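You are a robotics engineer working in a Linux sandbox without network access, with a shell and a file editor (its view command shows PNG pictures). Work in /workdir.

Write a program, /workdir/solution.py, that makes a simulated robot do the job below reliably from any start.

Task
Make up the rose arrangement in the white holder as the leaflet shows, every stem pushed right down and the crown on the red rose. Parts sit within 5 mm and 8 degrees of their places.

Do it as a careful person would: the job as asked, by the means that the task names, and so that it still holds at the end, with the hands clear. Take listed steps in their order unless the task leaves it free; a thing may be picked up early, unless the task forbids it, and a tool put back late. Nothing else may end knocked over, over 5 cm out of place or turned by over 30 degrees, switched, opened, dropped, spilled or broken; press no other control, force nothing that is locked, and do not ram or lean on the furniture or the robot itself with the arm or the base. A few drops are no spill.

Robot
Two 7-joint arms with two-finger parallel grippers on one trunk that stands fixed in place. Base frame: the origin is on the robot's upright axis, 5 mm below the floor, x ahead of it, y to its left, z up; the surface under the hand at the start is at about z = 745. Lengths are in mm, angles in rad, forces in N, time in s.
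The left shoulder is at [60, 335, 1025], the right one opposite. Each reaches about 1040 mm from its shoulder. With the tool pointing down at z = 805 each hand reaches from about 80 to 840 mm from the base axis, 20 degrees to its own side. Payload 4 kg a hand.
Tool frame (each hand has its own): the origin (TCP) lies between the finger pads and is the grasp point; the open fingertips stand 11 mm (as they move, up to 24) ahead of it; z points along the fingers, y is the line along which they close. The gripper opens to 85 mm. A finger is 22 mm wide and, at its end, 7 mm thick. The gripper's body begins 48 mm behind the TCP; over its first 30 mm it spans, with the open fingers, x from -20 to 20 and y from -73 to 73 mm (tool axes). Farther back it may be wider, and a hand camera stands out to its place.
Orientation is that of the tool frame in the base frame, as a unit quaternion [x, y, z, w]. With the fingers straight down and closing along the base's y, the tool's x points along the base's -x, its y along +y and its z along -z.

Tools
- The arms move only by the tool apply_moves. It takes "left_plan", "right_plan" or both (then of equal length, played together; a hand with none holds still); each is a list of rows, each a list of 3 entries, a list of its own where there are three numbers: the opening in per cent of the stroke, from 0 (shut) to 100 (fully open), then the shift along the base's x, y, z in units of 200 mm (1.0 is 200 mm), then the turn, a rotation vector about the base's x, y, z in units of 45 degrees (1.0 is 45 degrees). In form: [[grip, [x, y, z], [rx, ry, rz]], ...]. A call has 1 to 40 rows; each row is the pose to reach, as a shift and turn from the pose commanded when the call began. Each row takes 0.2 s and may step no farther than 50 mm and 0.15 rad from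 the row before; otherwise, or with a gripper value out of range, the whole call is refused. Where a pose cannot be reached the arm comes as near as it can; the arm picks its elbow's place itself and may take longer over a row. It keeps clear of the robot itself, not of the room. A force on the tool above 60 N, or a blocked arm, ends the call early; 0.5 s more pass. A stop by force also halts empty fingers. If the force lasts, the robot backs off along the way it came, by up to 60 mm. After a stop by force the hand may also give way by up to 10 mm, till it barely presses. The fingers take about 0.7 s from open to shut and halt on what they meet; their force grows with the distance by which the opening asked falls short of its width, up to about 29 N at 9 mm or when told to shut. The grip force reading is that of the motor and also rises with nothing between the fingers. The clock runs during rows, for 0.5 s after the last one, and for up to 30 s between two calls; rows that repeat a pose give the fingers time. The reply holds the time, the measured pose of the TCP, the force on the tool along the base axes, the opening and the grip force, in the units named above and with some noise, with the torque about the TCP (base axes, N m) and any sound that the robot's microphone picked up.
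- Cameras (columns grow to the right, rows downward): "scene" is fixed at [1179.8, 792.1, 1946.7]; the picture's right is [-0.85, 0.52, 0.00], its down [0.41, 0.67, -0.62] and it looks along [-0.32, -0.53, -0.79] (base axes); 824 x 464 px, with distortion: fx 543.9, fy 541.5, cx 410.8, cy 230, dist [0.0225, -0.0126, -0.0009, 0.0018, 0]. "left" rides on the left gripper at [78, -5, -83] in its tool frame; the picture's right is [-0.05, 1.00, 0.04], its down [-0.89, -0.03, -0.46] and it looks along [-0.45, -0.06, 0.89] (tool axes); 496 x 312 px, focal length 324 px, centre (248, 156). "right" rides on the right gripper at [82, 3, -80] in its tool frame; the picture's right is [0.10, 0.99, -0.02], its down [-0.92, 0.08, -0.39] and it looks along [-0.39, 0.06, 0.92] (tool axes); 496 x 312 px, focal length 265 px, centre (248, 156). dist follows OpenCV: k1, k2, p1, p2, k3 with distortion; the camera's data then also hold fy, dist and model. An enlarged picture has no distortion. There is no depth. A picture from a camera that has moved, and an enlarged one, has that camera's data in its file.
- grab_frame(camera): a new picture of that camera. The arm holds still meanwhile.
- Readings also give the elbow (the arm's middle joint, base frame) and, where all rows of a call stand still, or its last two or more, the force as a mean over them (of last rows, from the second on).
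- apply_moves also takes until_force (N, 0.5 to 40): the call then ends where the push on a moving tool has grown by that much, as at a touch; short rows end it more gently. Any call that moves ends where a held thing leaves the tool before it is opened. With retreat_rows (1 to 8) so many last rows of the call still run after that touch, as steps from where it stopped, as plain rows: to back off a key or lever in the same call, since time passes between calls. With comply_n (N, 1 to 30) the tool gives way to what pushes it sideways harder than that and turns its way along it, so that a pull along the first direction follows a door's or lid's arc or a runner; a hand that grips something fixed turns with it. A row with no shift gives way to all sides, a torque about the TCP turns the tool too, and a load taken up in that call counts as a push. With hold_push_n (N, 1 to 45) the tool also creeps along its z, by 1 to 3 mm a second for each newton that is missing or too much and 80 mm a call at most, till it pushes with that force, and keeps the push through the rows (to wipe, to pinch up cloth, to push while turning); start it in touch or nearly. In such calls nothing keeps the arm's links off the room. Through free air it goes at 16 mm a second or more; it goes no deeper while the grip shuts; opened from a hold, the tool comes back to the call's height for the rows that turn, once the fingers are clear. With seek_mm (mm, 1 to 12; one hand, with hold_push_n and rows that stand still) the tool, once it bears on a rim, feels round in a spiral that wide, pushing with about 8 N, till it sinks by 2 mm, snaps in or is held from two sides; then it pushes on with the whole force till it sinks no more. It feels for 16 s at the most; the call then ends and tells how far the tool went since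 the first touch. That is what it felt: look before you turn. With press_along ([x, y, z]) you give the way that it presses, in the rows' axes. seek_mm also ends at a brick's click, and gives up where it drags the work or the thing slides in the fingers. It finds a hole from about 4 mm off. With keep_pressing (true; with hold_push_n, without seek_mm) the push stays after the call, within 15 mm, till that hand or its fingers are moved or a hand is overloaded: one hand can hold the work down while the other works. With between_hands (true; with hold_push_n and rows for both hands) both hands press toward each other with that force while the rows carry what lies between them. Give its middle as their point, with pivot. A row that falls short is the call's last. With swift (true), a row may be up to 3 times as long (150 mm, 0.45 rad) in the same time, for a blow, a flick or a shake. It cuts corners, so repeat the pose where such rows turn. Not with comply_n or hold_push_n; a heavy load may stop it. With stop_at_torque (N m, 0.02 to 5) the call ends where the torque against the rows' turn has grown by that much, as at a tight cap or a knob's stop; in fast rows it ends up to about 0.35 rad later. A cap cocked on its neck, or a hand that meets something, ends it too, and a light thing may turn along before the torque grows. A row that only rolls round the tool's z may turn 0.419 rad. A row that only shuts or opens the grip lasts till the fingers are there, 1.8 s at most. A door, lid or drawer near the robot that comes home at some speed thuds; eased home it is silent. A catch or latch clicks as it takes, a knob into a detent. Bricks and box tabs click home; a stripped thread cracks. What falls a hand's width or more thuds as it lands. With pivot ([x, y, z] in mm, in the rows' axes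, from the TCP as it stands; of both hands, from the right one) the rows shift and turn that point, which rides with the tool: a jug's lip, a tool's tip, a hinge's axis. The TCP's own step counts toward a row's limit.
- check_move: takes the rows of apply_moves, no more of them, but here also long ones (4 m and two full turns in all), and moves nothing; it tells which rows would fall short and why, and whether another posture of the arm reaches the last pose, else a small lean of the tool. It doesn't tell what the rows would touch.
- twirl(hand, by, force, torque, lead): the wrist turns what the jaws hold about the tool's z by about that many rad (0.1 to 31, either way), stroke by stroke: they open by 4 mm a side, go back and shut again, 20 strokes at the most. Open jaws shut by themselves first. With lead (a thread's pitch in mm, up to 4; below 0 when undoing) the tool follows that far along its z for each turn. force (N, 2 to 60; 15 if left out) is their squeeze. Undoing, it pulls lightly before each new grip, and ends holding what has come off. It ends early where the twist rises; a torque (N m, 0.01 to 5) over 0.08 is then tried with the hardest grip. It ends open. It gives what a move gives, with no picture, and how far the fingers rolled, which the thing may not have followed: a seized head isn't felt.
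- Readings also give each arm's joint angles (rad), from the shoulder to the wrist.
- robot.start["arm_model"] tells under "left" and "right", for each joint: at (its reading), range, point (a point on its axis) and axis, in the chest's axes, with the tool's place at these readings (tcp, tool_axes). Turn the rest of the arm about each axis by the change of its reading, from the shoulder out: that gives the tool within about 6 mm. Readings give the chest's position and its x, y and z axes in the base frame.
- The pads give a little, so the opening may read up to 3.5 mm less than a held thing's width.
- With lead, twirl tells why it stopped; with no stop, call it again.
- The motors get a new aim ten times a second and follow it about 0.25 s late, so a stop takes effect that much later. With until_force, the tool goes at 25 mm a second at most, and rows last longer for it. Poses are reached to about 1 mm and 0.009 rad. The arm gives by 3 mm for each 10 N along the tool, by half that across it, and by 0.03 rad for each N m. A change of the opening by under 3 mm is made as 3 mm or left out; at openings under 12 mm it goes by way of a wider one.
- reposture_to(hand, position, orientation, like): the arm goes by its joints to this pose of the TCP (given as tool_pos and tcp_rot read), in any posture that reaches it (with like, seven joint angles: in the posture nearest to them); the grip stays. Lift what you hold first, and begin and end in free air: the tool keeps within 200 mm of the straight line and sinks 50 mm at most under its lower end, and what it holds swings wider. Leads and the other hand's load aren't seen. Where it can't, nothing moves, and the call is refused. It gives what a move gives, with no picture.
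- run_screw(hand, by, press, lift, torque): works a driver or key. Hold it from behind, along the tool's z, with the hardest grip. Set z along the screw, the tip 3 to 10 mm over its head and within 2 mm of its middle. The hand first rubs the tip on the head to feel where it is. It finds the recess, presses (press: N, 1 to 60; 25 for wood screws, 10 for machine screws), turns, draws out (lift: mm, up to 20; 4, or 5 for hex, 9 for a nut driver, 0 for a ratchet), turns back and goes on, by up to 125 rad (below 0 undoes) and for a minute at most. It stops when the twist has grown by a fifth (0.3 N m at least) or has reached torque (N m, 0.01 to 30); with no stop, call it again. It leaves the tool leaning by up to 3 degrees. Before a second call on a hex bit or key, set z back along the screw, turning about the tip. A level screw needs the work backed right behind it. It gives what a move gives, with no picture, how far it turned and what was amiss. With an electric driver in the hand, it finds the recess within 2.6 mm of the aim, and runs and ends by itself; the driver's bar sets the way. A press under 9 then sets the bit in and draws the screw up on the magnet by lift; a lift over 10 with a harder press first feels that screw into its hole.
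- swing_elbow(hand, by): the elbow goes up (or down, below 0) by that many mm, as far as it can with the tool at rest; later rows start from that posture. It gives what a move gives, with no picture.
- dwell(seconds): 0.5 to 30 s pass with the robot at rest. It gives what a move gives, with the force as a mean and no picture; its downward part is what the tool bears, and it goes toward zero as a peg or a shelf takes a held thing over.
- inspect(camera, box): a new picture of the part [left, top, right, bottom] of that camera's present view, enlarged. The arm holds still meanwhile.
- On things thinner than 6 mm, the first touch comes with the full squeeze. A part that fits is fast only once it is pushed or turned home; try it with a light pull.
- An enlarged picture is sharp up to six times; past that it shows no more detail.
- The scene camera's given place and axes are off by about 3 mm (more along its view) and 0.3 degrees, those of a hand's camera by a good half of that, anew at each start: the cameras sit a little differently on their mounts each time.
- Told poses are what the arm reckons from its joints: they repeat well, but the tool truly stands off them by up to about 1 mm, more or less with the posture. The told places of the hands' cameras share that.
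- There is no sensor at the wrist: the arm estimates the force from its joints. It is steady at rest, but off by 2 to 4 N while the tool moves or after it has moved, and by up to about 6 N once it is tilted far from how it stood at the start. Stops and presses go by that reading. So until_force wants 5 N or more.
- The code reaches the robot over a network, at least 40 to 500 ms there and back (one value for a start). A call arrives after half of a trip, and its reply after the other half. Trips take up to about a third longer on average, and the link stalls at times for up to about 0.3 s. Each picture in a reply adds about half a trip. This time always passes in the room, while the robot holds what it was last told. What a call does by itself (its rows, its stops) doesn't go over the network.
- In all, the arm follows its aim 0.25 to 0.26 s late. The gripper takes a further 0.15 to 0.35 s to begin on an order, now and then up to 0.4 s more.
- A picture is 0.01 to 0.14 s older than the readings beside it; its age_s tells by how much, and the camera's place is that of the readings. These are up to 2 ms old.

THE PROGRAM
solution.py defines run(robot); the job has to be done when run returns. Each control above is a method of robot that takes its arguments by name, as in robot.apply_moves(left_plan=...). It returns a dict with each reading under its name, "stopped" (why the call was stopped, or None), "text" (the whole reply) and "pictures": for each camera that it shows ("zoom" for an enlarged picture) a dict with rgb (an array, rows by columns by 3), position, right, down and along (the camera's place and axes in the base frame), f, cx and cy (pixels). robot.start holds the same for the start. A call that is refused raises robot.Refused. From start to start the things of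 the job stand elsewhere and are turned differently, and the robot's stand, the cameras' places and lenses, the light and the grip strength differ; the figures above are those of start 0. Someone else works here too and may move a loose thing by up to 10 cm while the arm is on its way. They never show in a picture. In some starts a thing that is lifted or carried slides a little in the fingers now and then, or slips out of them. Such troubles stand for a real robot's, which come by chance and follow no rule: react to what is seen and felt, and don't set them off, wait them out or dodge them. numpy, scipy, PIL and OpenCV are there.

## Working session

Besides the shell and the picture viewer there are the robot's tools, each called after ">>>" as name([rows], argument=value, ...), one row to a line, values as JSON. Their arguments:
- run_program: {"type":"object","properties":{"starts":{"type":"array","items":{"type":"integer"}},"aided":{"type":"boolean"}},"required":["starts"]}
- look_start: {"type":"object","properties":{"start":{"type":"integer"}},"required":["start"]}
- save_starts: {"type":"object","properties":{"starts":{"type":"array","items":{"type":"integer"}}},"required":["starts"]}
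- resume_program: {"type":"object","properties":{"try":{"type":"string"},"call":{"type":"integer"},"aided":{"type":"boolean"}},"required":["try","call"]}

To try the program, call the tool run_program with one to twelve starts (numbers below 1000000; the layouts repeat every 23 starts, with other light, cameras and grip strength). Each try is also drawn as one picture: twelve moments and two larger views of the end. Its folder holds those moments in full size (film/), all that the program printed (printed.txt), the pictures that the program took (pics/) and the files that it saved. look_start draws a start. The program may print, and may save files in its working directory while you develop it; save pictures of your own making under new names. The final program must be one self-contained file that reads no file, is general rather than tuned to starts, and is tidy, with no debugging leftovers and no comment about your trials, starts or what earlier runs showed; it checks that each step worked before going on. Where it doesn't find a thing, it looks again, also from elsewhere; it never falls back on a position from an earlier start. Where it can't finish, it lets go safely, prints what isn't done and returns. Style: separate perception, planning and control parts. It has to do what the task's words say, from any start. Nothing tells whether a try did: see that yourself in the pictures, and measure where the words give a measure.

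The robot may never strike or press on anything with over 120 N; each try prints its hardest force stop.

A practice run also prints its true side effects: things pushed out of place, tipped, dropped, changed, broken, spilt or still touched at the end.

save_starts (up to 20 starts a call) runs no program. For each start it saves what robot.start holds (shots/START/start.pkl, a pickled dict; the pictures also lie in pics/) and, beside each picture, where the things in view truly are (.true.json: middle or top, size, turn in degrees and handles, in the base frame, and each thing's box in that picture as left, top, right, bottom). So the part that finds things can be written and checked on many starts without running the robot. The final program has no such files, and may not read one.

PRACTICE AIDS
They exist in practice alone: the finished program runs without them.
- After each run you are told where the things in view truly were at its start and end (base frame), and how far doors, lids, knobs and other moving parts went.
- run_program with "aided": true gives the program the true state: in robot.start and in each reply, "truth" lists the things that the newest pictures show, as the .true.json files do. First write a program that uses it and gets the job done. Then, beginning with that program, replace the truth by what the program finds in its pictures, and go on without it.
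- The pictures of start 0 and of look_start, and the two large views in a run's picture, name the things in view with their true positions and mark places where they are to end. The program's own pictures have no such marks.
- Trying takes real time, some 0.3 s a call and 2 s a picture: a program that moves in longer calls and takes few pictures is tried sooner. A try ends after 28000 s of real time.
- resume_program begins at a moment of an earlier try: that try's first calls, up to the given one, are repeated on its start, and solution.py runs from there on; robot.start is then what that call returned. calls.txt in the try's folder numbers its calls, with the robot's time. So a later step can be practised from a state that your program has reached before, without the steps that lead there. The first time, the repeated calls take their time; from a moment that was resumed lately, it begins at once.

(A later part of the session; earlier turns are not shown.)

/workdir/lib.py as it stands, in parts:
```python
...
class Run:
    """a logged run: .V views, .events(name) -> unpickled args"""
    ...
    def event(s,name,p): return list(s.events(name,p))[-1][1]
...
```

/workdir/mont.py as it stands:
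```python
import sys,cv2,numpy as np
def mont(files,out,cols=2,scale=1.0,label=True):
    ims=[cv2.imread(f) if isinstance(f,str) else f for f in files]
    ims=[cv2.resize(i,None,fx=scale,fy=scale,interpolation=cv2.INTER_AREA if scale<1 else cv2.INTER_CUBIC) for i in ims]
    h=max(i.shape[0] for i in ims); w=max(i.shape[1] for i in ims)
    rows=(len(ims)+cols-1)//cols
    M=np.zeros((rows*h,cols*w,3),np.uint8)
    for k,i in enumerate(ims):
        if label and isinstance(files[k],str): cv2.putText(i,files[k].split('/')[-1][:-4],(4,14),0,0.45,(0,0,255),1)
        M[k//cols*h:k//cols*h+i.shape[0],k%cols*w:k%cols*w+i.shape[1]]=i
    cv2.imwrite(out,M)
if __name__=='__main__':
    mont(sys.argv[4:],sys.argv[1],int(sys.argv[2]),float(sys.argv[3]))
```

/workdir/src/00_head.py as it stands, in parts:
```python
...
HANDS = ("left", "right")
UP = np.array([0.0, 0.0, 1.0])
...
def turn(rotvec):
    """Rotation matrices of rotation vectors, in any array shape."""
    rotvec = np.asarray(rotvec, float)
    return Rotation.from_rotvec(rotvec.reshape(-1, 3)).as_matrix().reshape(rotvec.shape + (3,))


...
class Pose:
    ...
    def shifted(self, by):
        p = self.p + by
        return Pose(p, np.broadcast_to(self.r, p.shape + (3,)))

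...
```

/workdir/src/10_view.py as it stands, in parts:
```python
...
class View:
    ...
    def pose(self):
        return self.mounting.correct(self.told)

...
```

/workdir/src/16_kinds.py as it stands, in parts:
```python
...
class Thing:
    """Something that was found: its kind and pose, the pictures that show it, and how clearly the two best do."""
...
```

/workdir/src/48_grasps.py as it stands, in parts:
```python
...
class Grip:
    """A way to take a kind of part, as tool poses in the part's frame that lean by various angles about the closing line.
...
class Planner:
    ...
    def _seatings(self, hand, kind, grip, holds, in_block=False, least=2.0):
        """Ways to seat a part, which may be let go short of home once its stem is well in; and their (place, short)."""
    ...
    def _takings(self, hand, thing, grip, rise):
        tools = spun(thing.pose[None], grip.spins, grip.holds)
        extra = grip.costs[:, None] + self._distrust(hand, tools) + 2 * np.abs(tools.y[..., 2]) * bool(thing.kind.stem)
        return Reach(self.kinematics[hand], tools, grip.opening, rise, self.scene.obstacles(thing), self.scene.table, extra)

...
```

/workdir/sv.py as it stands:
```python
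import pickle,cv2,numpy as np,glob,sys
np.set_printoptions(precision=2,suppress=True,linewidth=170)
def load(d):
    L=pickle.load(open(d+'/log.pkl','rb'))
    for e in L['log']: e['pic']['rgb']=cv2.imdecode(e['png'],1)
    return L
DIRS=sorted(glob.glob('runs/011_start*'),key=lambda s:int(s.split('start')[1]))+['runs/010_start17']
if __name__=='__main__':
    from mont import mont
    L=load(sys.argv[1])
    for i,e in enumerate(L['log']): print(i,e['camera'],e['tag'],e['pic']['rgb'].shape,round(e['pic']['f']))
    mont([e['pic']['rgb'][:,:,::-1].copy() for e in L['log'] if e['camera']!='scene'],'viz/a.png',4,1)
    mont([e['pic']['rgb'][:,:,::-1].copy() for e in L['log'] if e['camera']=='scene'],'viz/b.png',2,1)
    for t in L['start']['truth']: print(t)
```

```bash
cd /workdir && cat lib.py | head -120; cat l.sh; ./l.sh 023_90 0 45 200 | head -50
```

```text
import glob as _g
for _f in sorted(_g.glob('/workdir/src/*.py')): exec(compile(open(_f).read(),_f,'exec'))
from sv import load,DIRS
from mont import mont
import sys,time,pickle
def views_of(L):
    M={n:Mounting() for n in HANDS+('scene',)}
    V=[]
    for e in L['log']:
        v=View(e['pic'],M[e['camera']],abs(e['pic']['f']-L['start']['pictures'][e['camera']]['f'])>1); v.tag=e['tag']; v.rd=e['rd']; v.camera=e['camera']; V.append(v)
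    return V,M
def truth(L,n): return [t for t in L['start']['truth'] if n in t['name']]
def bgr(v): return v.rgb[:,:,::-1].copy()
def grey(m): return cv2.cvtColor((np.clip(np.nan_to_num(m),0,1)*255).astype(np.uint8),cv2.COLOR_GRAY2BGR)
def survey(d):
    L=load(d); V,M=views_of(L); ho=truth(L,'holder')[0]
    H=Holder(np.array([*ho['centre'][:2],844.])+[15,-15,0]); S=[]
    for v in V:
        if v.project(H.top)[1]<1.2 or not v.shows(H.top): continue
        s=Sighting(v,H,45,0.1 if S else np.pi/3)
        if len(s.numbers)>=6: S.append(s); H.top,H.yaw=s.top,s.yaw
    calibrate(H,S,M); return L,V,H
def dots(im,v,pts,c=(0,0,255),r=1,k=1):
    for p in v.project(np.reshape(pts,(-1,3)))[0]:
        if np.abs(p).max()<5000: cv2.circle(im,tuple(((p*k+(k-1)/2)*16).round().astype(int)),int(r*16),c,-1,cv2.LINE_AA,4)
def draw(v,things,k=1):
    im=cv2.resize(bgr(v),None,fx=k,fy=k,interpolation=cv2.INTER_CUBIC)
    for t in things:
        if t is None: continue
        for s in t.solids():
            if isinstance(s,Lathe):
                if isinstance(t.kind,Frill): dots(im,v,t.pose.place(t.kind.radius*heading(circle(40))+t.kind.middle*UP),(0,0,255),1,k)
                else: dots(im,v,outline(v,s.pose[None],s.section,24)[0],(255,0,0) if 'red' in t.kind.name else (0,0,255),1,k)
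            elif isinstance(s,Rod): dots(im,v,np.linspace(s.a,s.b,4),(255,0,255),1,k)
            else: dots(im,v,s.pose.place(np.array(np.meshgrid(*[[-1,1]]*3)).reshape(3,-1).T*s.half),(255,0,0),1.5,k)
    return im
def compare(L,things):
    T=[t for t in L['start']['truth'] if 'holder' not in t['name'] and any(w in t['name'] for w in ('rose','butterfly','crown','frill','stem block'))]; out=[]
    for t in things:
        if t is None: out.append('NONE'); continue
        if t.kind.name=='leaflet': continue
        c=t.pose.point(0,0,t.kind.half[2] if t.kind.name=='block' else t.kind.length/2); C=[x for x in T if t.kind.name.split()[0] in x['name']]
        x=min(C,key=lambda x:norm(x['centre']-c)) if C else None
        if x is None or norm(x['centre']-c)>15: out.append('EXTRA %s %s'%(t.kind.name,c.round())); continue
        T.remove(x); out.append('%s%.1f/%d'%(t.kind.name[:3],norm(x['centre']-c),np.degrees(angle_between(t.pose.z,UP))-x['tilt']))
    return ' '.join(out+['MISSING %s %s t%d'%(x['name'],x['centre'],x['tilt']) for x in T])
import io
class Run:
    """a logged run: .V views, .events(name) -> unpickled args"""
    def __init__(s,d):
        if not d.startswith('runs/'): d='runs/'+d.replace('_','_start')
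        s.d=d; s.L=pickle.load(open(d+'/log.pkl','rb')); s.cache={}; s.M=s.un(s.L['mountings'])
        if not hasattr(s.M['left'],'casts'):
            for m in s.M.values(): m.casts={False:[],True:[]}
            f0={}
            for i,e in enumerate(s.L['log']):
                e['enlarged']=abs(f0.setdefault(e['camera'],e['pic']['f'])-e['pic']['f'])>1
                if i<30: s.view(i)
    def view(s,i):
        if i not in s.cache:
            if len(s.cache)>40: s.cache.clear()
            e=s.L['log'][i]; v=View(dict(e['pic'],rgb=cv2.imdecode(e['png'],1)),s.M[e['camera']],e['enlarged']); v.tag,v.rd,v.camera,v.truth,v.index=e['tag'],e['rd'],e['camera'],e['truth'],i; s.cache[i]=v
        return s.cache[i]
    def un(s,b):
        class U(pickle.Unpickler):
            def persistent_load(u,p): return s.view(p[1]) if p[0]=='view' else globals()[p[1]]
        return U(io.BytesIO(b)).load()
    def events(s,name,p=None):
        for n,pi,c,b in s.L['events']:
            if n==name and (p is None or pi in np.atleast_1d(p)): yield pi,s.un(b)
    def event(s,name,p): return list(s.events(name,p))[-1][1]
def label(im,t): cv2.putText(im,str(t),(4,16),0,0.55,(0,0,255),1,cv2.LINE_AA); return im
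def fitw(im,w=496,h=330):
    k=min(w/im.shape[1],h/im.shape[0]); return cv2.resize(im,None,fx=k,fy=k,interpolation=cv2.INTER_AREA)
def show(ims,cols=3,out='viz/a.png'):
    import os
    if os.path.exists(out): os.remove(out)
    mont(ims,out,cols,1)
def true_err(v,kind,pose):
    c=pose.point(0,0,kind.length/2); C=[t for t in v.truth or [] if kind.name.split()[0] in t['name']]
    if not C: return np.full(3,np.nan),np.nan
    t=min(C,key=lambda t:norm(t['centre']-c)); return c-t['centre'],np.degrees(angle_between(pose.z,UP))-t['tilt']
def judge(T):
    """offsets of true middles from the true places"""
    g=lambda n:[t for t in T if n in t['name']]
    if not g('holder'): return 'no holder'
    ho=g('holder')[0]; H=Holder(np.array([*ho['centre'][:2],ho['foot_top_z'][1]],float)); H.scale=s=ho['size'][0]/180; H.yaw=np.radians(ho['yaw']); S=Scene(H); out=[]
    for n,k in (('frill',S.frill),('cream',S.cream),('red stem',S.red),('butterfly',S.butterfly),('crown',S.crown)):
        for t in g(n):
            if norm((t['centre']-H.top)[:2])>110: continue
            P=[H.holes[p]-H.DEPTH*s*UP if k.stem else S.foot+71*s*UP if p=='frill' else H.top+(113.7-42.4-13.4)*s*UP for p in S.steps[k]]
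            E=[t['centre']-p-k.length/2*UP for p in P]; j=np.argmin(norm(E))
            out.append('%s%.1f/%d'%(n[:3],norm(E[j]),t['tilt'])+('y%d'%round(np.degrees(wrap(np.radians(t['yaw'])-H.yaw-H.ANGLES[S.steps[k][j]]-np.pi/2,np.pi))) if k is S.butterfly else ''))
    return ' '.join(out)
def crop(im,v,point,k,w=496,h=330):
    c=(v.project(point)[0]*k).astype(int).clip(0,np.array(im.shape[1::-1])); B=cv2.copyMakeBorder(im,600,600,600,600,0); return B[c[1]+600-h//2:c[1]+600+h//2,c[0]+600-w//2:c[0]+600+w//2].copy()
def zoom(v,things,point,k=3,w=496,h=330): return label(crop(draw(v,things,k),v,point,k,w,h),v.index)
def tone(v,point,t,k=3,w=496,h=330,g=1): return crop(cv2.resize(grey(v.tones[...,t]*g),None,fx=k,fy=k),v,point,k,w,h)
def arms_at(R,p):
    rd=dict(R.L['start']); rd.update(R.L['log'][p]['rd']); return {h:Arm(None,h,rd) for h in HANDS}
def scene_at(R,p):
    e=[e for e in R.L['events'] if e[0] in ('pick','seat') and e[1]<=p][-1]; return R.un(e[3])[0].scene
#!/bin/bash
# l.sh RUN_START c0 c1 : log lines between calls
f=runs/${1/_/_start}/log.txt
sed -E 's/^\[ *[0-9]+\| *[0-9]+\|c([0-9]+)\|(p[0-9]+)\] +/\1 \2 /' $f | awk -v a=$2 -v b=$3 '$1>=a && $1<=b' | uniq | tr -s ' ' | cut -c1-${4:-210}
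14 p7 calib 2 [738.3 -81.2 846.8] -28.8 1.044 max 0.05
38 p16 calib 9 [739.5 -81.8 843.9] -28.8 1.046 max 0.24
```

```bash
cd /workdir && ls; ls -d */023* 2>/dev/null | head
```

```text
a.py
cr.py
creep.py
cy.py
dev.py
e.py
exp
g.sh
hm.py
ih.py
j.py
k.sh
l.sh
lib.py
lint.py
mk.sh
mkscenes.py
mont.py
pics
pics.sh
runs
scenes
shots
solution.py
src
src_bak1
src_bak2
src_bak3
src_bak4
src_bak5
st.py
start0
sub.py
sv.py
t.py
t2.py
t_check.py
t_crown.py
t_find.py
t_held.py
t_hover.py
t_kin.py
t_moved.py
t_plan.py
t_review.py
t_route.py
t_track.py
tab.py
tr.py
v.py
viz
runs/023_start78
runs/023_start79
runs/023_start81
runs/023_start82
runs/023_start83
runs/023_start84
runs/023_start85
runs/023_start86
runs/023_start90
runs/023_start91
```

```bash
cd /workdir && cut -c1-330 runs/023_start90/log.txt | head -24; cat v.py; ls runs/023_start90 | head; python3 v.py 023_90 0 16 20-23
```

```text
[  21|  35|c14|p7] calib 2 [738.3 -81.2 846.8] -28.8 1.044 max 0.05
[  58|  86|c38|p16] calib 9 [739.5 -81.8 843.9] -28.8 1.046 max 0.24
[ 134| 100|c46|p20] stock True 8 lea(945,-361,1012 t0|54/45) blo(537,-235,743 t0|67/56) cre^(591,-251,817 t3|79/77) cre^(526,-212,817 t1|77/76) cre(601,-58,760 t92|77/76) cre^(525,-288,817 t1|77/75) cre(648,-181,760 t95|76/76) cre(467,-44,761 t138|74/70) but^(642,-295,869 t3|73/69) cro(580,83,750 t0|73/66) red^(458,-247,843 t1|6
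[ 134| 100|c46|p20] PICK left fri(933,132,805 t0|84/38) cost 0.7 lean 0 w28 direct True
[ 148| 127|c50|p21]   again fri(933,132,805 t0|83/40) 0.00 moved [0.8 0.1 0. ] ERR [-87.   45.7  -0.3] tilt 0.0/0
[ 150| 127|c51|p22]   again fri(933,132,805 t0|83/40) 0.00 moved [0.8 0.1 0. ] ERR [-87.   45.7  -0.3] tilt 0.0/0
[ 150| 127|c51|p22]   ! Trouble the frill isn't seen where it was
[ 150| 127|c51|p22] Setback: the frill isn't seen where it was.
[ 154| 133|c55|p24]   holder True [739.4 -81.6 843.9] -28.8 ([740.0, -82.0], -149.0)
[ 200| 163|c71|p31] stock True 7 lea(945,-361,1012 t0|54/45) blo(537,-235,743 t0|67/56) fri(1019,86,805 t0|92/83) cre^(526,-289,817 t1|86/76) cre^(525,-212,817 t1|85/70) cre(466,-44,762 t137|76/68) cro(580,83,750 t0|73/70) red^(455,-245,843 t3|67/55) cre^(590,-250,818 t3|64/54) but^(513,-362,869 t3|68/45) cre(602,-58,762 t90|70/
[ 200| 163|c71|p31] PICK None
[ 209| 163|c71|p31] SHOVE left fri(1019,86,805 t0|92/83) cost -3.9 [  -0. -100.    0.]
[ 226| 196|c77|p32]   again fri(1019,86,805 t0|91/83) 0.29 moved [ 0.  -0.1  0. ] ERR [-1.6 -0.5 -0.3] tilt 0.0/0
[ 228| 196|c78|p33]   again fri(1018,86,805 t0|90/83) 0.72 moved [-0.9  0.3  0. ] ERR [-2.6 -0.2 -0.3] tilt 0.0/0
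[ 276| 244|c102|p40] stock True 7 lea(945,-361,1012 t0|54/45) blo(537,-235,743 t0|67/56) fri(1025,12,805 t0|82/81) cre^(525,-290,817 t1|75/71) cre^(525,-212,817 t1|75/71) cre(464,-48,765 t132|71/68) cre^(591,-251,817 t3|72/65) cre(592,-69,780 t75|68/66) cro(580,83,750 t0|72/60) red^(456,-246,843 t3|67/50) but^(643,-299,869 t4|65
[ 276| 244|c102|p40] PICK None
[ 287| 244|c102|p40] SHOVE left fri(1025,12,805 t0|82/81) cost -3.7 [  9.3 -34.8   0. ]
[ 304| 279|c108|p41]   again fri(1025,12,805 t0|81/48) 0.38 moved [-0.3 -0.6  0. ] ERR [-0.9 -0.8 -0.3] tilt 0.0/0
[ 349| 328|c132|p48] stock True 7 lea(945,-361,1012 t0|54/45) blo(537,-235,743 t0|67/56) fri(1034,-16,805 t0|80/78) cre^(525,-288,817 t1|79/76) cre^(526,-212,817 t1|84/69) cre(466,-45,763 t136|73/67) but^(515,-362,869 t3|71/64) cro(580,83,750 t0|72/60) cre(648,-181,760 t96|79/52) cre^(591,-251,818 t2|65/63) red^(458,-246,843 t2|
[ 349| 328|c132|p48] PICK None
[ 356| 328|c132|p48] SHOVE right fri(1034,-16,805 t0|80/78) cost -2.9 [18.  31.2  0. ]
[ 370| 355|c136|p49]   again fri(1034,-16,805 t0|79/79) 0.53 moved [0.  0.3 0. ] ERR [-0.4 -0.2 -0.3] tilt 0.0/0
[ 413| 401|c161|p56] stock True 7 lea(954,-359,1015 t0|73/45) blo(537,-235,743 t0|67/56) fri(1053,5,805 t0|91/82) cre^(524,-287,817 t1|75/74) cre^(526,-213,817 t1|77/69) cre^(590,-251,818 t2|79/66) cre(601,-57,761 t94|71/69) cre(466,-44,762 t138|70/68) cro(580,84,750 t0|72/63) red^(456,-245,843 t3|67/55) cre(648,-181,761 t93|69/
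[ 413| 401|c161|p56] PICK None
from lib import *
R=Run(sys.argv[1]); I=[j for a in sys.argv[2:] for j in (range(int(a.split('-')[0]),int(a.split('-')[1])+1) if '-' in a else [int(a)])]
show([label(fitw(bgr(R.view(i)),*((496,330) if len(I)<10 else (400,260))),'%d %s %s'%(i,R.view(i).camera,R.view(i).tag)) for i in I],3 if len(I)<10 else 4)
calls.txt
film
film.png
log.pkl
log.txt
pics
printed.txt
solution.py
```

View /workdir/viz/a.png

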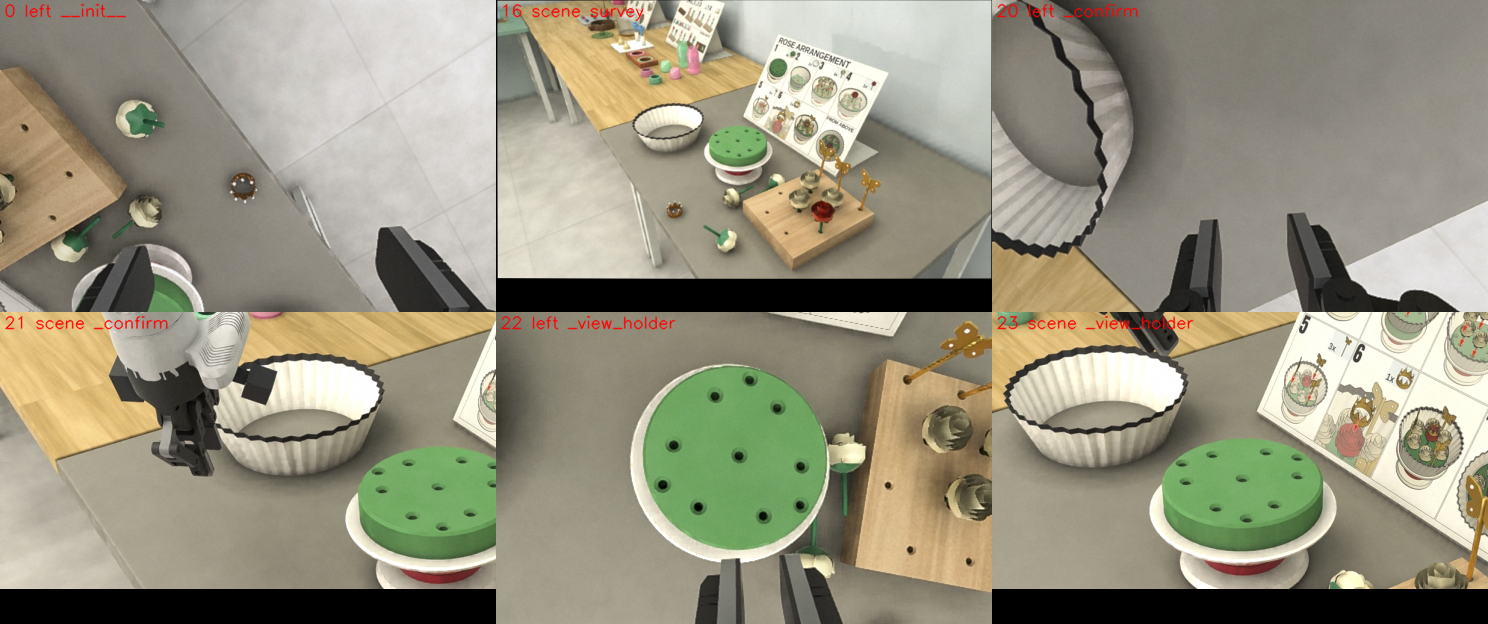

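```bash
cd /workdir && cat src/40_kin.py | sed -n 1,125p; cat > t.py <<'E'
from lib import *
R=Run('023_90')
ev=R.event('pick',31); P,things=ev[0],ev[1]
print(type(P),things,ev[2:])
sc=P.scene; th=things[0]; kind=th.kind
x,y=np.eye(3)[:2]
down, normal = turn(kind.slope * y) @ -UP, turn(kind.slope * y) @ x
for dx in (0,50,100,150):
  t=Thing(kind,th.pose.shifted([dx,0,0])); sc.loose=[q for q in sc.loose if q.kind is not kind]+[t]; sc.ground=np.vstack([sc.ground,t.middle])
  for side in (1,-1):
    g=Grip(kind.radius * x + kind.middle * UP, side * normal, down, 22, 4, 12, range(-75, 76, 15), 0, 36)
    for h in HANDS:
        r=P._takings(h,t,g,60*UP); s=P._seatings(h,kind,g,g.holds)[0]
        print(dx,side,h,r.cost.min(axis=1).round(1),'|',s.cost.min(axis=1).round(1))
E
python3 t.py | head -40
```

```text
# ---------------------------------------------------------------- Planning: the arms' reach and routes

def fingertip_reach(opening):
    """How far the fingertips stand ahead of the TCP."""
    return np.sqrt(57.5 ** 2 - (opening / 2 - 5.7) ** 2) - 33


def hand_balls(opening):
    """The gripper, its camera and the wrist as balls in the tool frame."""
    tip, face = fingertip_reach(opening), opening / 2
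    knuckle, outer = np.array([face + 7.5, tip - 44.5]), np.array([face + 25.5, tip - 51])
    crank = np.array([56 + 0.08 * opening, -63 - 0.28 * opening])
    finger = [(x, face + 3.7, z, 4.2) for x in (-7.5, 0, 7.5) for z in np.linspace(tip - 3.5, tip - 35, 6)]
    finger += [(x, *yz, 7) for x in (-7, 7) for yz in [(face + 11, tip - 37), (face + 18, tip - 45)]]
    finger += [(x, *yz, 7.5) for x in (-7, 7) for yz in np.linspace(outer, crank, 4)]
    finger += [(x, *yz, 7) for x in (-13, 0, 13) for yz in np.linspace(knuckle, [13, -77], 5)[:-1]]
    body = [(0, y, z, 17) for y, z in ((0, -64), (-22, -78), (22, -78), (0, -90))]
    body += [(22 * np.cos(a), 22 * np.sin(a), -112, 17) for a in np.arange(6) * np.pi / 3]
    body += [(0, 0, z, r) for z, r in ((-140, 41), (-180, 41), (-220, 43), (-265, 48), (-310, 55))]
    body += [(-45, y, z, 15) for y in (-8, 8) for z in (-93, -111)]
    body += [(82, 0, -97, 22), (55, 0, -110, 11)]
    body += [(x, y, -149, 16) for x in (48, 68) for y in (-35, -12, 12, 35)]
    return np.vstack([finger, np.multiply(finger, [1, -1, 1, 1]), np.add(body, [0, 0, 0, 5])])


class Kinematics:
    """One arm as a ball shoulder, a hinged elbow and a ball wrist."""

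    SWIVELS = np.radians([0, -20, 20, -40, 40, -60, 60, -80, 80])
    COLUMN = 290  # the height of the column under each shoulder
    TRUNK = [Rod(np.array(a, float), np.array(b, float), radius) for a, b, radius in (
        ((-65, 0, 700), (-65, 0, 1600), 45), ((-10, -70, 1620), (-10, 70, 1620), 150), ((10, -420, 660), (10, 420, 660), 150))]

    def __init__(self, model, chest):
        points = np.array(model["point"] + [model["tcp"]], float)
        axes = unit(np.array(model["axis"], float))
        tool = np.array(model["tool_axes"], float).T
        for j, reading in enumerate(model["at"]):
            back = turn(-reading * axes[j])
            points[j + 1:] = (points[j + 1:] - points[j]) @ back.T + points[j]
            axes[j + 1:] = axes[j + 1:] @ back.T
            tool = back @ tool
        frame = axes_from(points[7] - points[5], np.cross(axes[1], points[7] - points[5]))
        self.signs = np.sign([axes[j] @ frame[:, 2 - j % 2] for j in range(7)])
        heights = (points - points[0]) @ frame[:, 2]
        self.upper, self.fore, self.hand = np.diff(heights[[1, 3, 5, 7]])
        self.shoulder = chest.point(*(points[0] + heights[1] * frame[:, 2]))
        self.frame = chest.r @ frame
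        self.tool = frame.T @ tool
        self.limits = np.array(model["range"], float)
        self.side, opposite = np.sign(self.shoulder[1]), self.shoulder * [1, -1, 1]
        self.body = self.TRUNK + [Rod(opposite - self.COLUMN * UP, opposite + self.upper * UP, 75)]

    @staticmethod
    def _euler(r):
        """z-y-z angles of rotation matrices, the middle one positive."""
        first = np.arctan2(r[..., 1, 2], r[..., 0, 2])
        last = np.arctan2(r[..., 2, 1], -r[..., 2, 0])
        return first, np.arccos(np.clip(r[..., 2, 2], -1, 1)), last

    def forward(self, joints):
        """Tool pose, elbow and wrist for joint angles (..., 7)."""
        angles = np.asarray(joints, float) * self.signs
        r, frames = self.frame, []
        for j in range(7):
            r = r @ turn(angles[..., j, None] * np.eye(3)[2 - j % 2])
            frames.append(r)
        elbow = self.shoulder + self.upper * frames[1][..., 2]
        wrist = elbow + self.fore * frames[3][..., 2]
        return Pose(wrist + self.hand * r[..., 2], r @ self.tool), elbow, wrist

    def postures(self, pose):
        """Joint angles (..., swivel, 7) for tool poses, and how awkward each is (inf: out of range)."""
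        flange = pose.r @ self.tool.T
        span = pose.p - self.hand * flange[..., 2] - self.shoulder
        length = norm(span)[..., None]
        line = unit(span)[..., None, :]
        top = unit(across(UP, line))
        out = np.cos(self.SWIVELS)[:, None] * top + np.sin(self.SWIVELS)[:, None] * np.cross(top, line)
        lift = np.arccos(np.clip((self.upper ** 2 + length ** 2 - self.fore ** 2) / (2 * self.upper * length), -1, 1))
        bend = np.arccos(np.clip((length ** 2 - self.upper ** 2 - self.fore ** 2) / (2 * self.upper * self.fore), -1, 1))
        hinge = np.cross(out, line)

        def link(angle):
            z = np.cos(angle)[..., None] * line + np.sin(angle)[..., None] * out
            return np.stack([np.cross(hinge, z), hinge, z], axis=-1)

        shoulder = self._euler(self.frame.T @ link(lift))
        wrist = self._euler(np.swapaxes(link(lift - bend), -1, -2) @ flange[..., None, :, :])
        behind = np.abs(shoulder[2]) > np.pi / 2 + 0.4
        shoulder = (wrap(shoulder[0] + np.pi * behind), np.where(behind, -1, 1) * shoulder[1],
                    wrap(shoulder[2] + np.pi * behind))
        joints = np.stack([*shoulder, bend + 0 * wrist[0], *wrist], axis=-1) * self.signs
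        room = np.minimum(joints - self.limits[:, 0], self.limits[:, 1] - joints)
        room[..., 3] = np.minimum(room[..., 3], joints[..., 3] - 0.25)
        room[..., 5] = np.minimum(room[..., 5], np.abs(joints[..., 5]) - 0.1)
        inward = np.maximum(0, -self.side * self.SWIVELS)
        cost = 0.5 * self.SWIVELS ** 2 + inward ** 2 + 6 * np.sum(np.maximum(0, 0.5 - room) ** 2, axis=-1)
        elbow = self.shoulder + self.upper * link(lift)[..., 2]
        return joints, np.where((room.min(axis=-1) > 0.1) & (norm(elbow[..., :2]) > 170), cost, np.inf)

    def solids(self, joints, spare):
        """The arm in a posture as an obstacle."""
        tool, elbow, wrist = self.forward(joints)
        rods = [(self.shoulder, elbow, 48), (elbow, wrist, 45), (wrist, tool.point(0, 0, -110), 45),
                (tool.point(0, -50, -60), tool.point(0, 50, -60), 20), (tool.point(0, -20, -10), tool.point(0, 20, -10), 22),
                (tool.point(62, 0, -150), tool.point(80, 0, -97), 32)]
        return [Rod(a, b, radius + spare) for a, b, radius in rods]

    def forearm_gap(self, joints, solids, floor):
        _, elbow, wrist = self.forward(joints)
        balls = np.array([(0, 0, z, 55) for z in np.linspace(0, self.fore, 6)])
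        return clearance(Pose(wrist, axes_from(elbow - wrist)), balls, solids + self.body, floor)

    def gap(self, joints, balls, solids, floor):
        """How far the arm, with balls that ride on its tool, keeps from the solids, the floor and the robot itself."""
        tool, elbow, _ = self.forward(joints)
        upper_arm = np.array([(0, 0, z, 55) for z in np.linspace(0, self.upper - 100, 5)])
        column = Rod(self.shoulder, self.shoulder - self.COLUMN * UP, 60)
        folded = segment_distance(tool.place(balls[:, :3]), self.shoulder, elbow[..., None, :]) - balls[:, 3] - 60
        return np.min([clearance(tool, balls, solids + self.body + [column], floor), folded.min(axis=-1),
                       clearance(Pose(elbow, axes_from(self.shoulder - elbow)), upper_arm, solids + self.body, -np.inf),
                       self.forearm_gap(joints, solids, floor)], axis=0)
<class 'lib.Planner'> [<lib.Thing object at 0x7f6aee949950>] ({'left': 0.0, 'right': 0.7},)
0 1 left [2.1 1.6 1.3 inf inf inf inf inf 1.3 1.6 inf] | [0. 0. 0. 0. 0. 0. 0. 0. 0. 0. 0.]
0 1 right [inf inf inf inf inf inf inf inf inf inf inf] | [0. 0. 0. 0. 0. 0. 0. 0. 0. 0. 0.]
0 -1 left [2.1 1.6 1.3 inf inf inf inf inf 1.3 1.6 inf] | [0. 0. 0. 0. 0. 0. 0. 0. 0. 0. 0.]
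0 -1 right [inf inf inf inf inf inf inf inf inf inf inf] | [0. 0. 0. 0. 0. 0. 0. 0. 0. 0. 0.]
50 1 left [2.9 inf inf inf inf inf inf inf inf inf inf] | [0. 0. 0. 0. 0. 0. 0. 0. 0. 0. 0.]
50 1 right [inf inf inf inf inf inf inf inf inf inf inf] | [0. 0. 0. 0. 0. 0. 0. 0. 0. 0. 0.]
50 -1 left [ 3. inf inf inf inf inf inf inf inf inf inf] | [0. 0. 0. 0. 0. 0. 0. 0. 0. 0. 0.]
50 -1 right [inf inf inf inf inf inf inf inf inf inf inf] | [0. 0. 0. 0. 0. 0. 0. 0. 0. 0. 0.]
100 1 left [inf inf inf inf inf inf inf inf inf inf inf] | [0. 0. 0. 0. 0. 0. 0. 0. 0. 0. 0.]
100 1 right [inf inf inf inf inf inf inf inf inf inf inf] | [0. 0. 0. 0. 0. 0. 0. 0. 0. 0. 0.]
100 -1 left [inf inf inf inf inf inf inf inf inf inf inf] | [0. 0. 0. 0. 0. 0. 0. 0. 0. 0. 0.]
100 -1 right [inf inf inf inf inf inf inf inf inf inf inf] | [0. 0. 0. 0. 0. 0. 0. 0. 0. 0. 0.]
150 1 left [inf inf inf inf inf inf inf inf inf inf inf] | [0. 0. 0. 0. 0. 0. 0. 0. 0. 0. 0.]
150 1 right [inf inf inf inf inf inf inf inf inf inf inf] | [0. 0. 0. 0. 0. 0. 0. 0. 0. 0. 0.]
150 -1 left [inf inf inf inf inf inf inf inf inf inf inf] | [0. 0. 0. 0. 0. 0. 0. 0. 0. 0. 0.]
150 -1 right [inf inf inf inf inf inf inf inf inf inf inf] | [0. 0. 0. 0. 0. 0. 0. 0. 0. 0. 0.]
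```

```bash
cd /workdir && cat t_plan.py; ls scenes | head -40 | tr '\n' ' '; cat tab.py | head -20; python3 - <<'E'
from lib import *
import tab
E
```

```text
from lib import *
import tab
def scene_of(i):
    T=tab.load(i); g=lambda n:[t for t in T if n in t['name']]; ho=g('holder')[0]; s=ho['size'][0]/180
    H=Holder(np.array([*ho['centre'][:2],ho['foot_top_z'][1]],float)); H.scale=s; H.yaw=np.radians(ho['yaw']); S=Scene(H)
    for t in g('stem block'): S.block=Thing(Block(s),Pose([*t['centre'][:2],S.table],turn(np.radians(t['yaw'])*UP)))
    for n,k in (('frill',S.frill),('cream',S.cream),('red stem',S.red),('butterfly',S.butterfly),('crown',S.crown)):
        for t in g(n):
            R=turn(np.radians(t['yaw'])*UP)
            if t['tilt']>20: R=R@turn([np.radians(t['tilt']),0,0])
            th=Thing(k,Pose(np.array(t['centre'])-R[:,2]*k.length/2,R)); th.stands=bool(k.stem) and t['tilt']<20; S.loose.append(th)
    S.ground=np.vstack([S.ground]+[t.middle for t in S.loose]); return S
def play(S,st,name):
    chest=Pose(st['chest position'],np.array(st['chest axes']).T); K={h:Kinematics(st['arm_model'][h],chest) for h in HANDS}; P=Planner(S,K); out=[]; t0=time.time(); last='left'
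    for kind in S.steps:
        n=0
        while S.open_places(kind) and S.spares(kind):
            n+=1; p=P.pick(S.spares(kind),{h:.7*(h!=last) for h in HANDS})
            if p is None or n>12: out.append('FAIL '+kind.name+str([(t.middle.round(),t.pose.z) for t in S.spares(kind)])); break
            last=p.hand; hold=p.thing.pose.inverse()@p.tool; S.loose.remove(p.thing); g=np.degrees(np.arctan2(-hold.r[2,0],-hold.r[2,2]))
            if p.direct:
                put=P.seat(p.hand,p.posture,Load(kind,p.grip,hold)); S.seated[put.place]=Thing(kind,S.seat(put.place))
                out.append('%s%s%s%d/%d(%.0f)'%(p.hand[0].upper(),kind.name[:2],'' if p.thing.stands else '_',round(g),put.short,p.cost))
            else:
                put=P.lay_down(p.hand,p.posture,Load(kind,p.grip,hold))
                if put is None: out.append('NOLAY'); break
                S.loose.append(Thing(kind,put.tool@hold.inverse())); out.append('%sLAY%d,w%d,t%d(%.0f)'%(p.hand[0].upper(),g,p.grip.opening,np.degrees(angle_between(S.loose[-1].pose.z,UP)),p.cost))
        if kind is S.red and S.open_places(kind): break
    print(name,round(time.time()-t0),' '.join(out),flush=True)
if __name__=='__main__':
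  for n in sys.argv[1:]: play(*pickle.load(open(f'scenes/{n}.pkl','rb')),n)
0.pkl 1.pkl 10.pkl 12.pkl 14.pkl 16.pkl 17.pkl 18.pkl 21.pkl 3.pkl 7.pkl 8.pkl 9.pkl import json,sys
def load(i):
    d={}
    for c in ('scene','right','left'):
        for t in json.load(open(f'shots/{i}/pics/000_{c}.true.json'))['things']:
            d[(t['name'],tuple(t.get('centre',t.get('top'))))]=t
    return list(d.values())
if __name__=='__main__':
  for i in range(16,26):
    T=load(i)
    def f(t): return '(%d,%d,%d y%d t%d)'%(*t['centre'],t['yaw'],t['tilt'])
    g=lambda n:[t for t in T if t['name']==n]
    print(i,'H',f(g('flower holder')[0]),'F',[f(t) for t in g('pleated frill')],'C',[f(t) for t in g('little crown')],'B',[f(t) for t in g('stem block')], 'n',len(g('cream stem rose')),len(g('red stem rose')),len(g('butterfly pick')))
    print('    ',' '.join(t['name'][0]+f(t) for t in T if 'rose' in t['name'] and t['tilt']>20))
    print('    ',{t['name'][:7]:[int(x) for x in t['size']] for t in T}.values())
```

```bash
cd /workdir && grep -n "|p1[2-7][0-9]\]" runs/023_start78/log.txt | sed -E 's/^[0-9]+:\[ *[0-9]+\| *[0-9]+\|//' | cut -c1-260 | head -40; python3 v.py 023_78 127-128 131-137
```

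```text
c536|p120]   held 2 True 0.8/0.7 tip moved [-2.5 -1.3 -1.3] swung 0.8 ERR [1.2 0.6 0.5] tilt 0.9/1 yaw 0
c536|p120]   seat ((np.float64(-73.22136200599253), np.float64(-23.307081427259597), np.float64(5.981463375137415)), 0)
c544|p120]   push left 2.8 F [2.7 1.5 2.9] w 5.3
c563|p127] stock True 7 lea(890,-238,1000 t0|74/46) blo(501,-213,735 t0|73/62) cro(727,292,746 t0|62/57) but^(631,-225,860 t3|35/17)
c563|p127] PICK right but^(631,-225,860 t3|35/17) cost 24.2 lean 10 w23 direct False
c567|p128]   again but^(630,-225,860 t3|34/1) 0.01 moved [-0.4 -0.1  0. ] ERR [ 95.7 -84.6  -0.2] tilt 3.4/1 yaw -28
c568|p129]   again but^(630,-225,861 t3|34/1) 0.01 moved [-0.5 -0.1  0.1] ERR [ 95.6 -84.6  -0.1] tilt 3.3/1 yaw -28
c568|p129]   ! Trouble the butterfly isn't seen where it was
c568|p129] Setback: the butterfly isn't seen where it was.
c572|p131]   holder True [711.3  63.6 838.2] 5.7 ([712.0, 62.0], -116.0)
c593|p138] stock False 7 lea(890,-238,1000 t0|74/46) blo(501,-213,735 t0|73/62) cro(727,292,746 t0|62/57)
c593|p138] stock False 7 lea(890,-238,1000 t0|74/46) blo(501,-213,735 t0|73/62) cro(727,292,746 t0|62/57)
c599|p141] stock False 10 lea(890,-238,1000 t0|74/46) blo(501,-213,735 t0|73/62) cro(727,292,746 t0|62/57)
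c602|p143]   holder True [711.4  63.2 838.2] 5.3 ([712.0, 62.0], -116.0)
c602|p143] CHECK butterfly 8 False ERR [-111.5   -9.7    0.8] tilt 0.0/3 yaw 63
c602|p143]   ! Trouble no butterfly is to be seen
c602|p143] Setback: no butterfly is to be seen.
c605|p145]   holder True [711.4  62.9 838.2] 5.3 ([712.0, 62.0], -116.0)
c624|p152] stock False 7 lea(890,-238,1000 t0|74/46) blo(501,-213,735 t0|73/62) cro(727,292,746 t0|65/57)
c624|p152] stock False 7 lea(890,-238,1000 t0|74/46) blo(501,-213,735 t0|73/62) cro(727,292,746 t0|65/57)
c632|p155] stock False 10 lea(890,-238,1000 t0|74/46) blo(501,-213,735 t0|73/62) cro(727,292,746 t0|65/57)
c635|p157]   holder True [711.6  63.1 838.2] 5.4 ([712.0, 62.0], -116.0)
c635|p157] CHECK butterfly 8 False ERR [-111.3   -9.8    0.8] tilt 0.0/3 yaw 63
c635|p157]   ! Trouble no butterfly is to be seen
c635|p157] Setback: no butterfly is to be seen.
c638|p159]   holder True [711.7  63.2 838.2] 5.4 ([712.0, 62.0], -116.0)
c657|p166] stock True 7 lea(890,-238,1000 t0|74/46) blo(501,-213,735 t0|73/62) cro(727,292,746 t0|65/57) but(830,-130,839 t28|50/50)
c657|p166] PICK left but(830,-130,839 t28|50/50) cost 3.0 lean -29 w23 direct True
c662|p167]   again but(825,-128,848 t29|49/49) 0.49 moved [-4.5  1.4  8.4] ERR [  81.6 -156.3  -58.6] tilt 29.2/3 yaw 55
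c662|p167]   ! NoWay the butterfly lies a little otherwise
c662|p167] PICK left but(825,-128,848 t29|50/50) cost 2.6 lean 20 w23 direct True
c670|p168]   again but(827,-131,847 t29|48/47) 0.08 moved [ 1.3 -2.7 -1. ] ERR [  81.9 -156.3  -59.6] tilt 29.3/3 yaw 54
c671|p169]   again but(827,-130,846 t27|50/49) 0.11 moved [ 2.  -2.2 -2.1] ERR [  81.9 -156.9  -61.4] tilt 27.7/3 yaw 56
c671|p169]   ! Trouble the butterfly isn't seen where it was
c671|p169] Setback: the butterfly isn't seen where it was.
c676|p171]   holder True [711.4  63.  838.2] 5.5 ([712.0, 62.0], -116.0)
c692|p178] stock True 7 lea(890,-238,1000 t0|74/46) blo(501,-213,735 t0|73/62) cro(727,292,746 t0|65/57) but(773,-11,942 t31|52/47)
c692|p178] PICK left but(773,-11,942 t31|52/47) cost 2.2 lean 50 w23 direct True
c702|p179]   again but(773,-13,943 t31|52/46) 0.00 moved [ 0.  -2.4  1.8] ERR [  3.  -21.8  37.9] tilt 31.0/3 yaw -70
```

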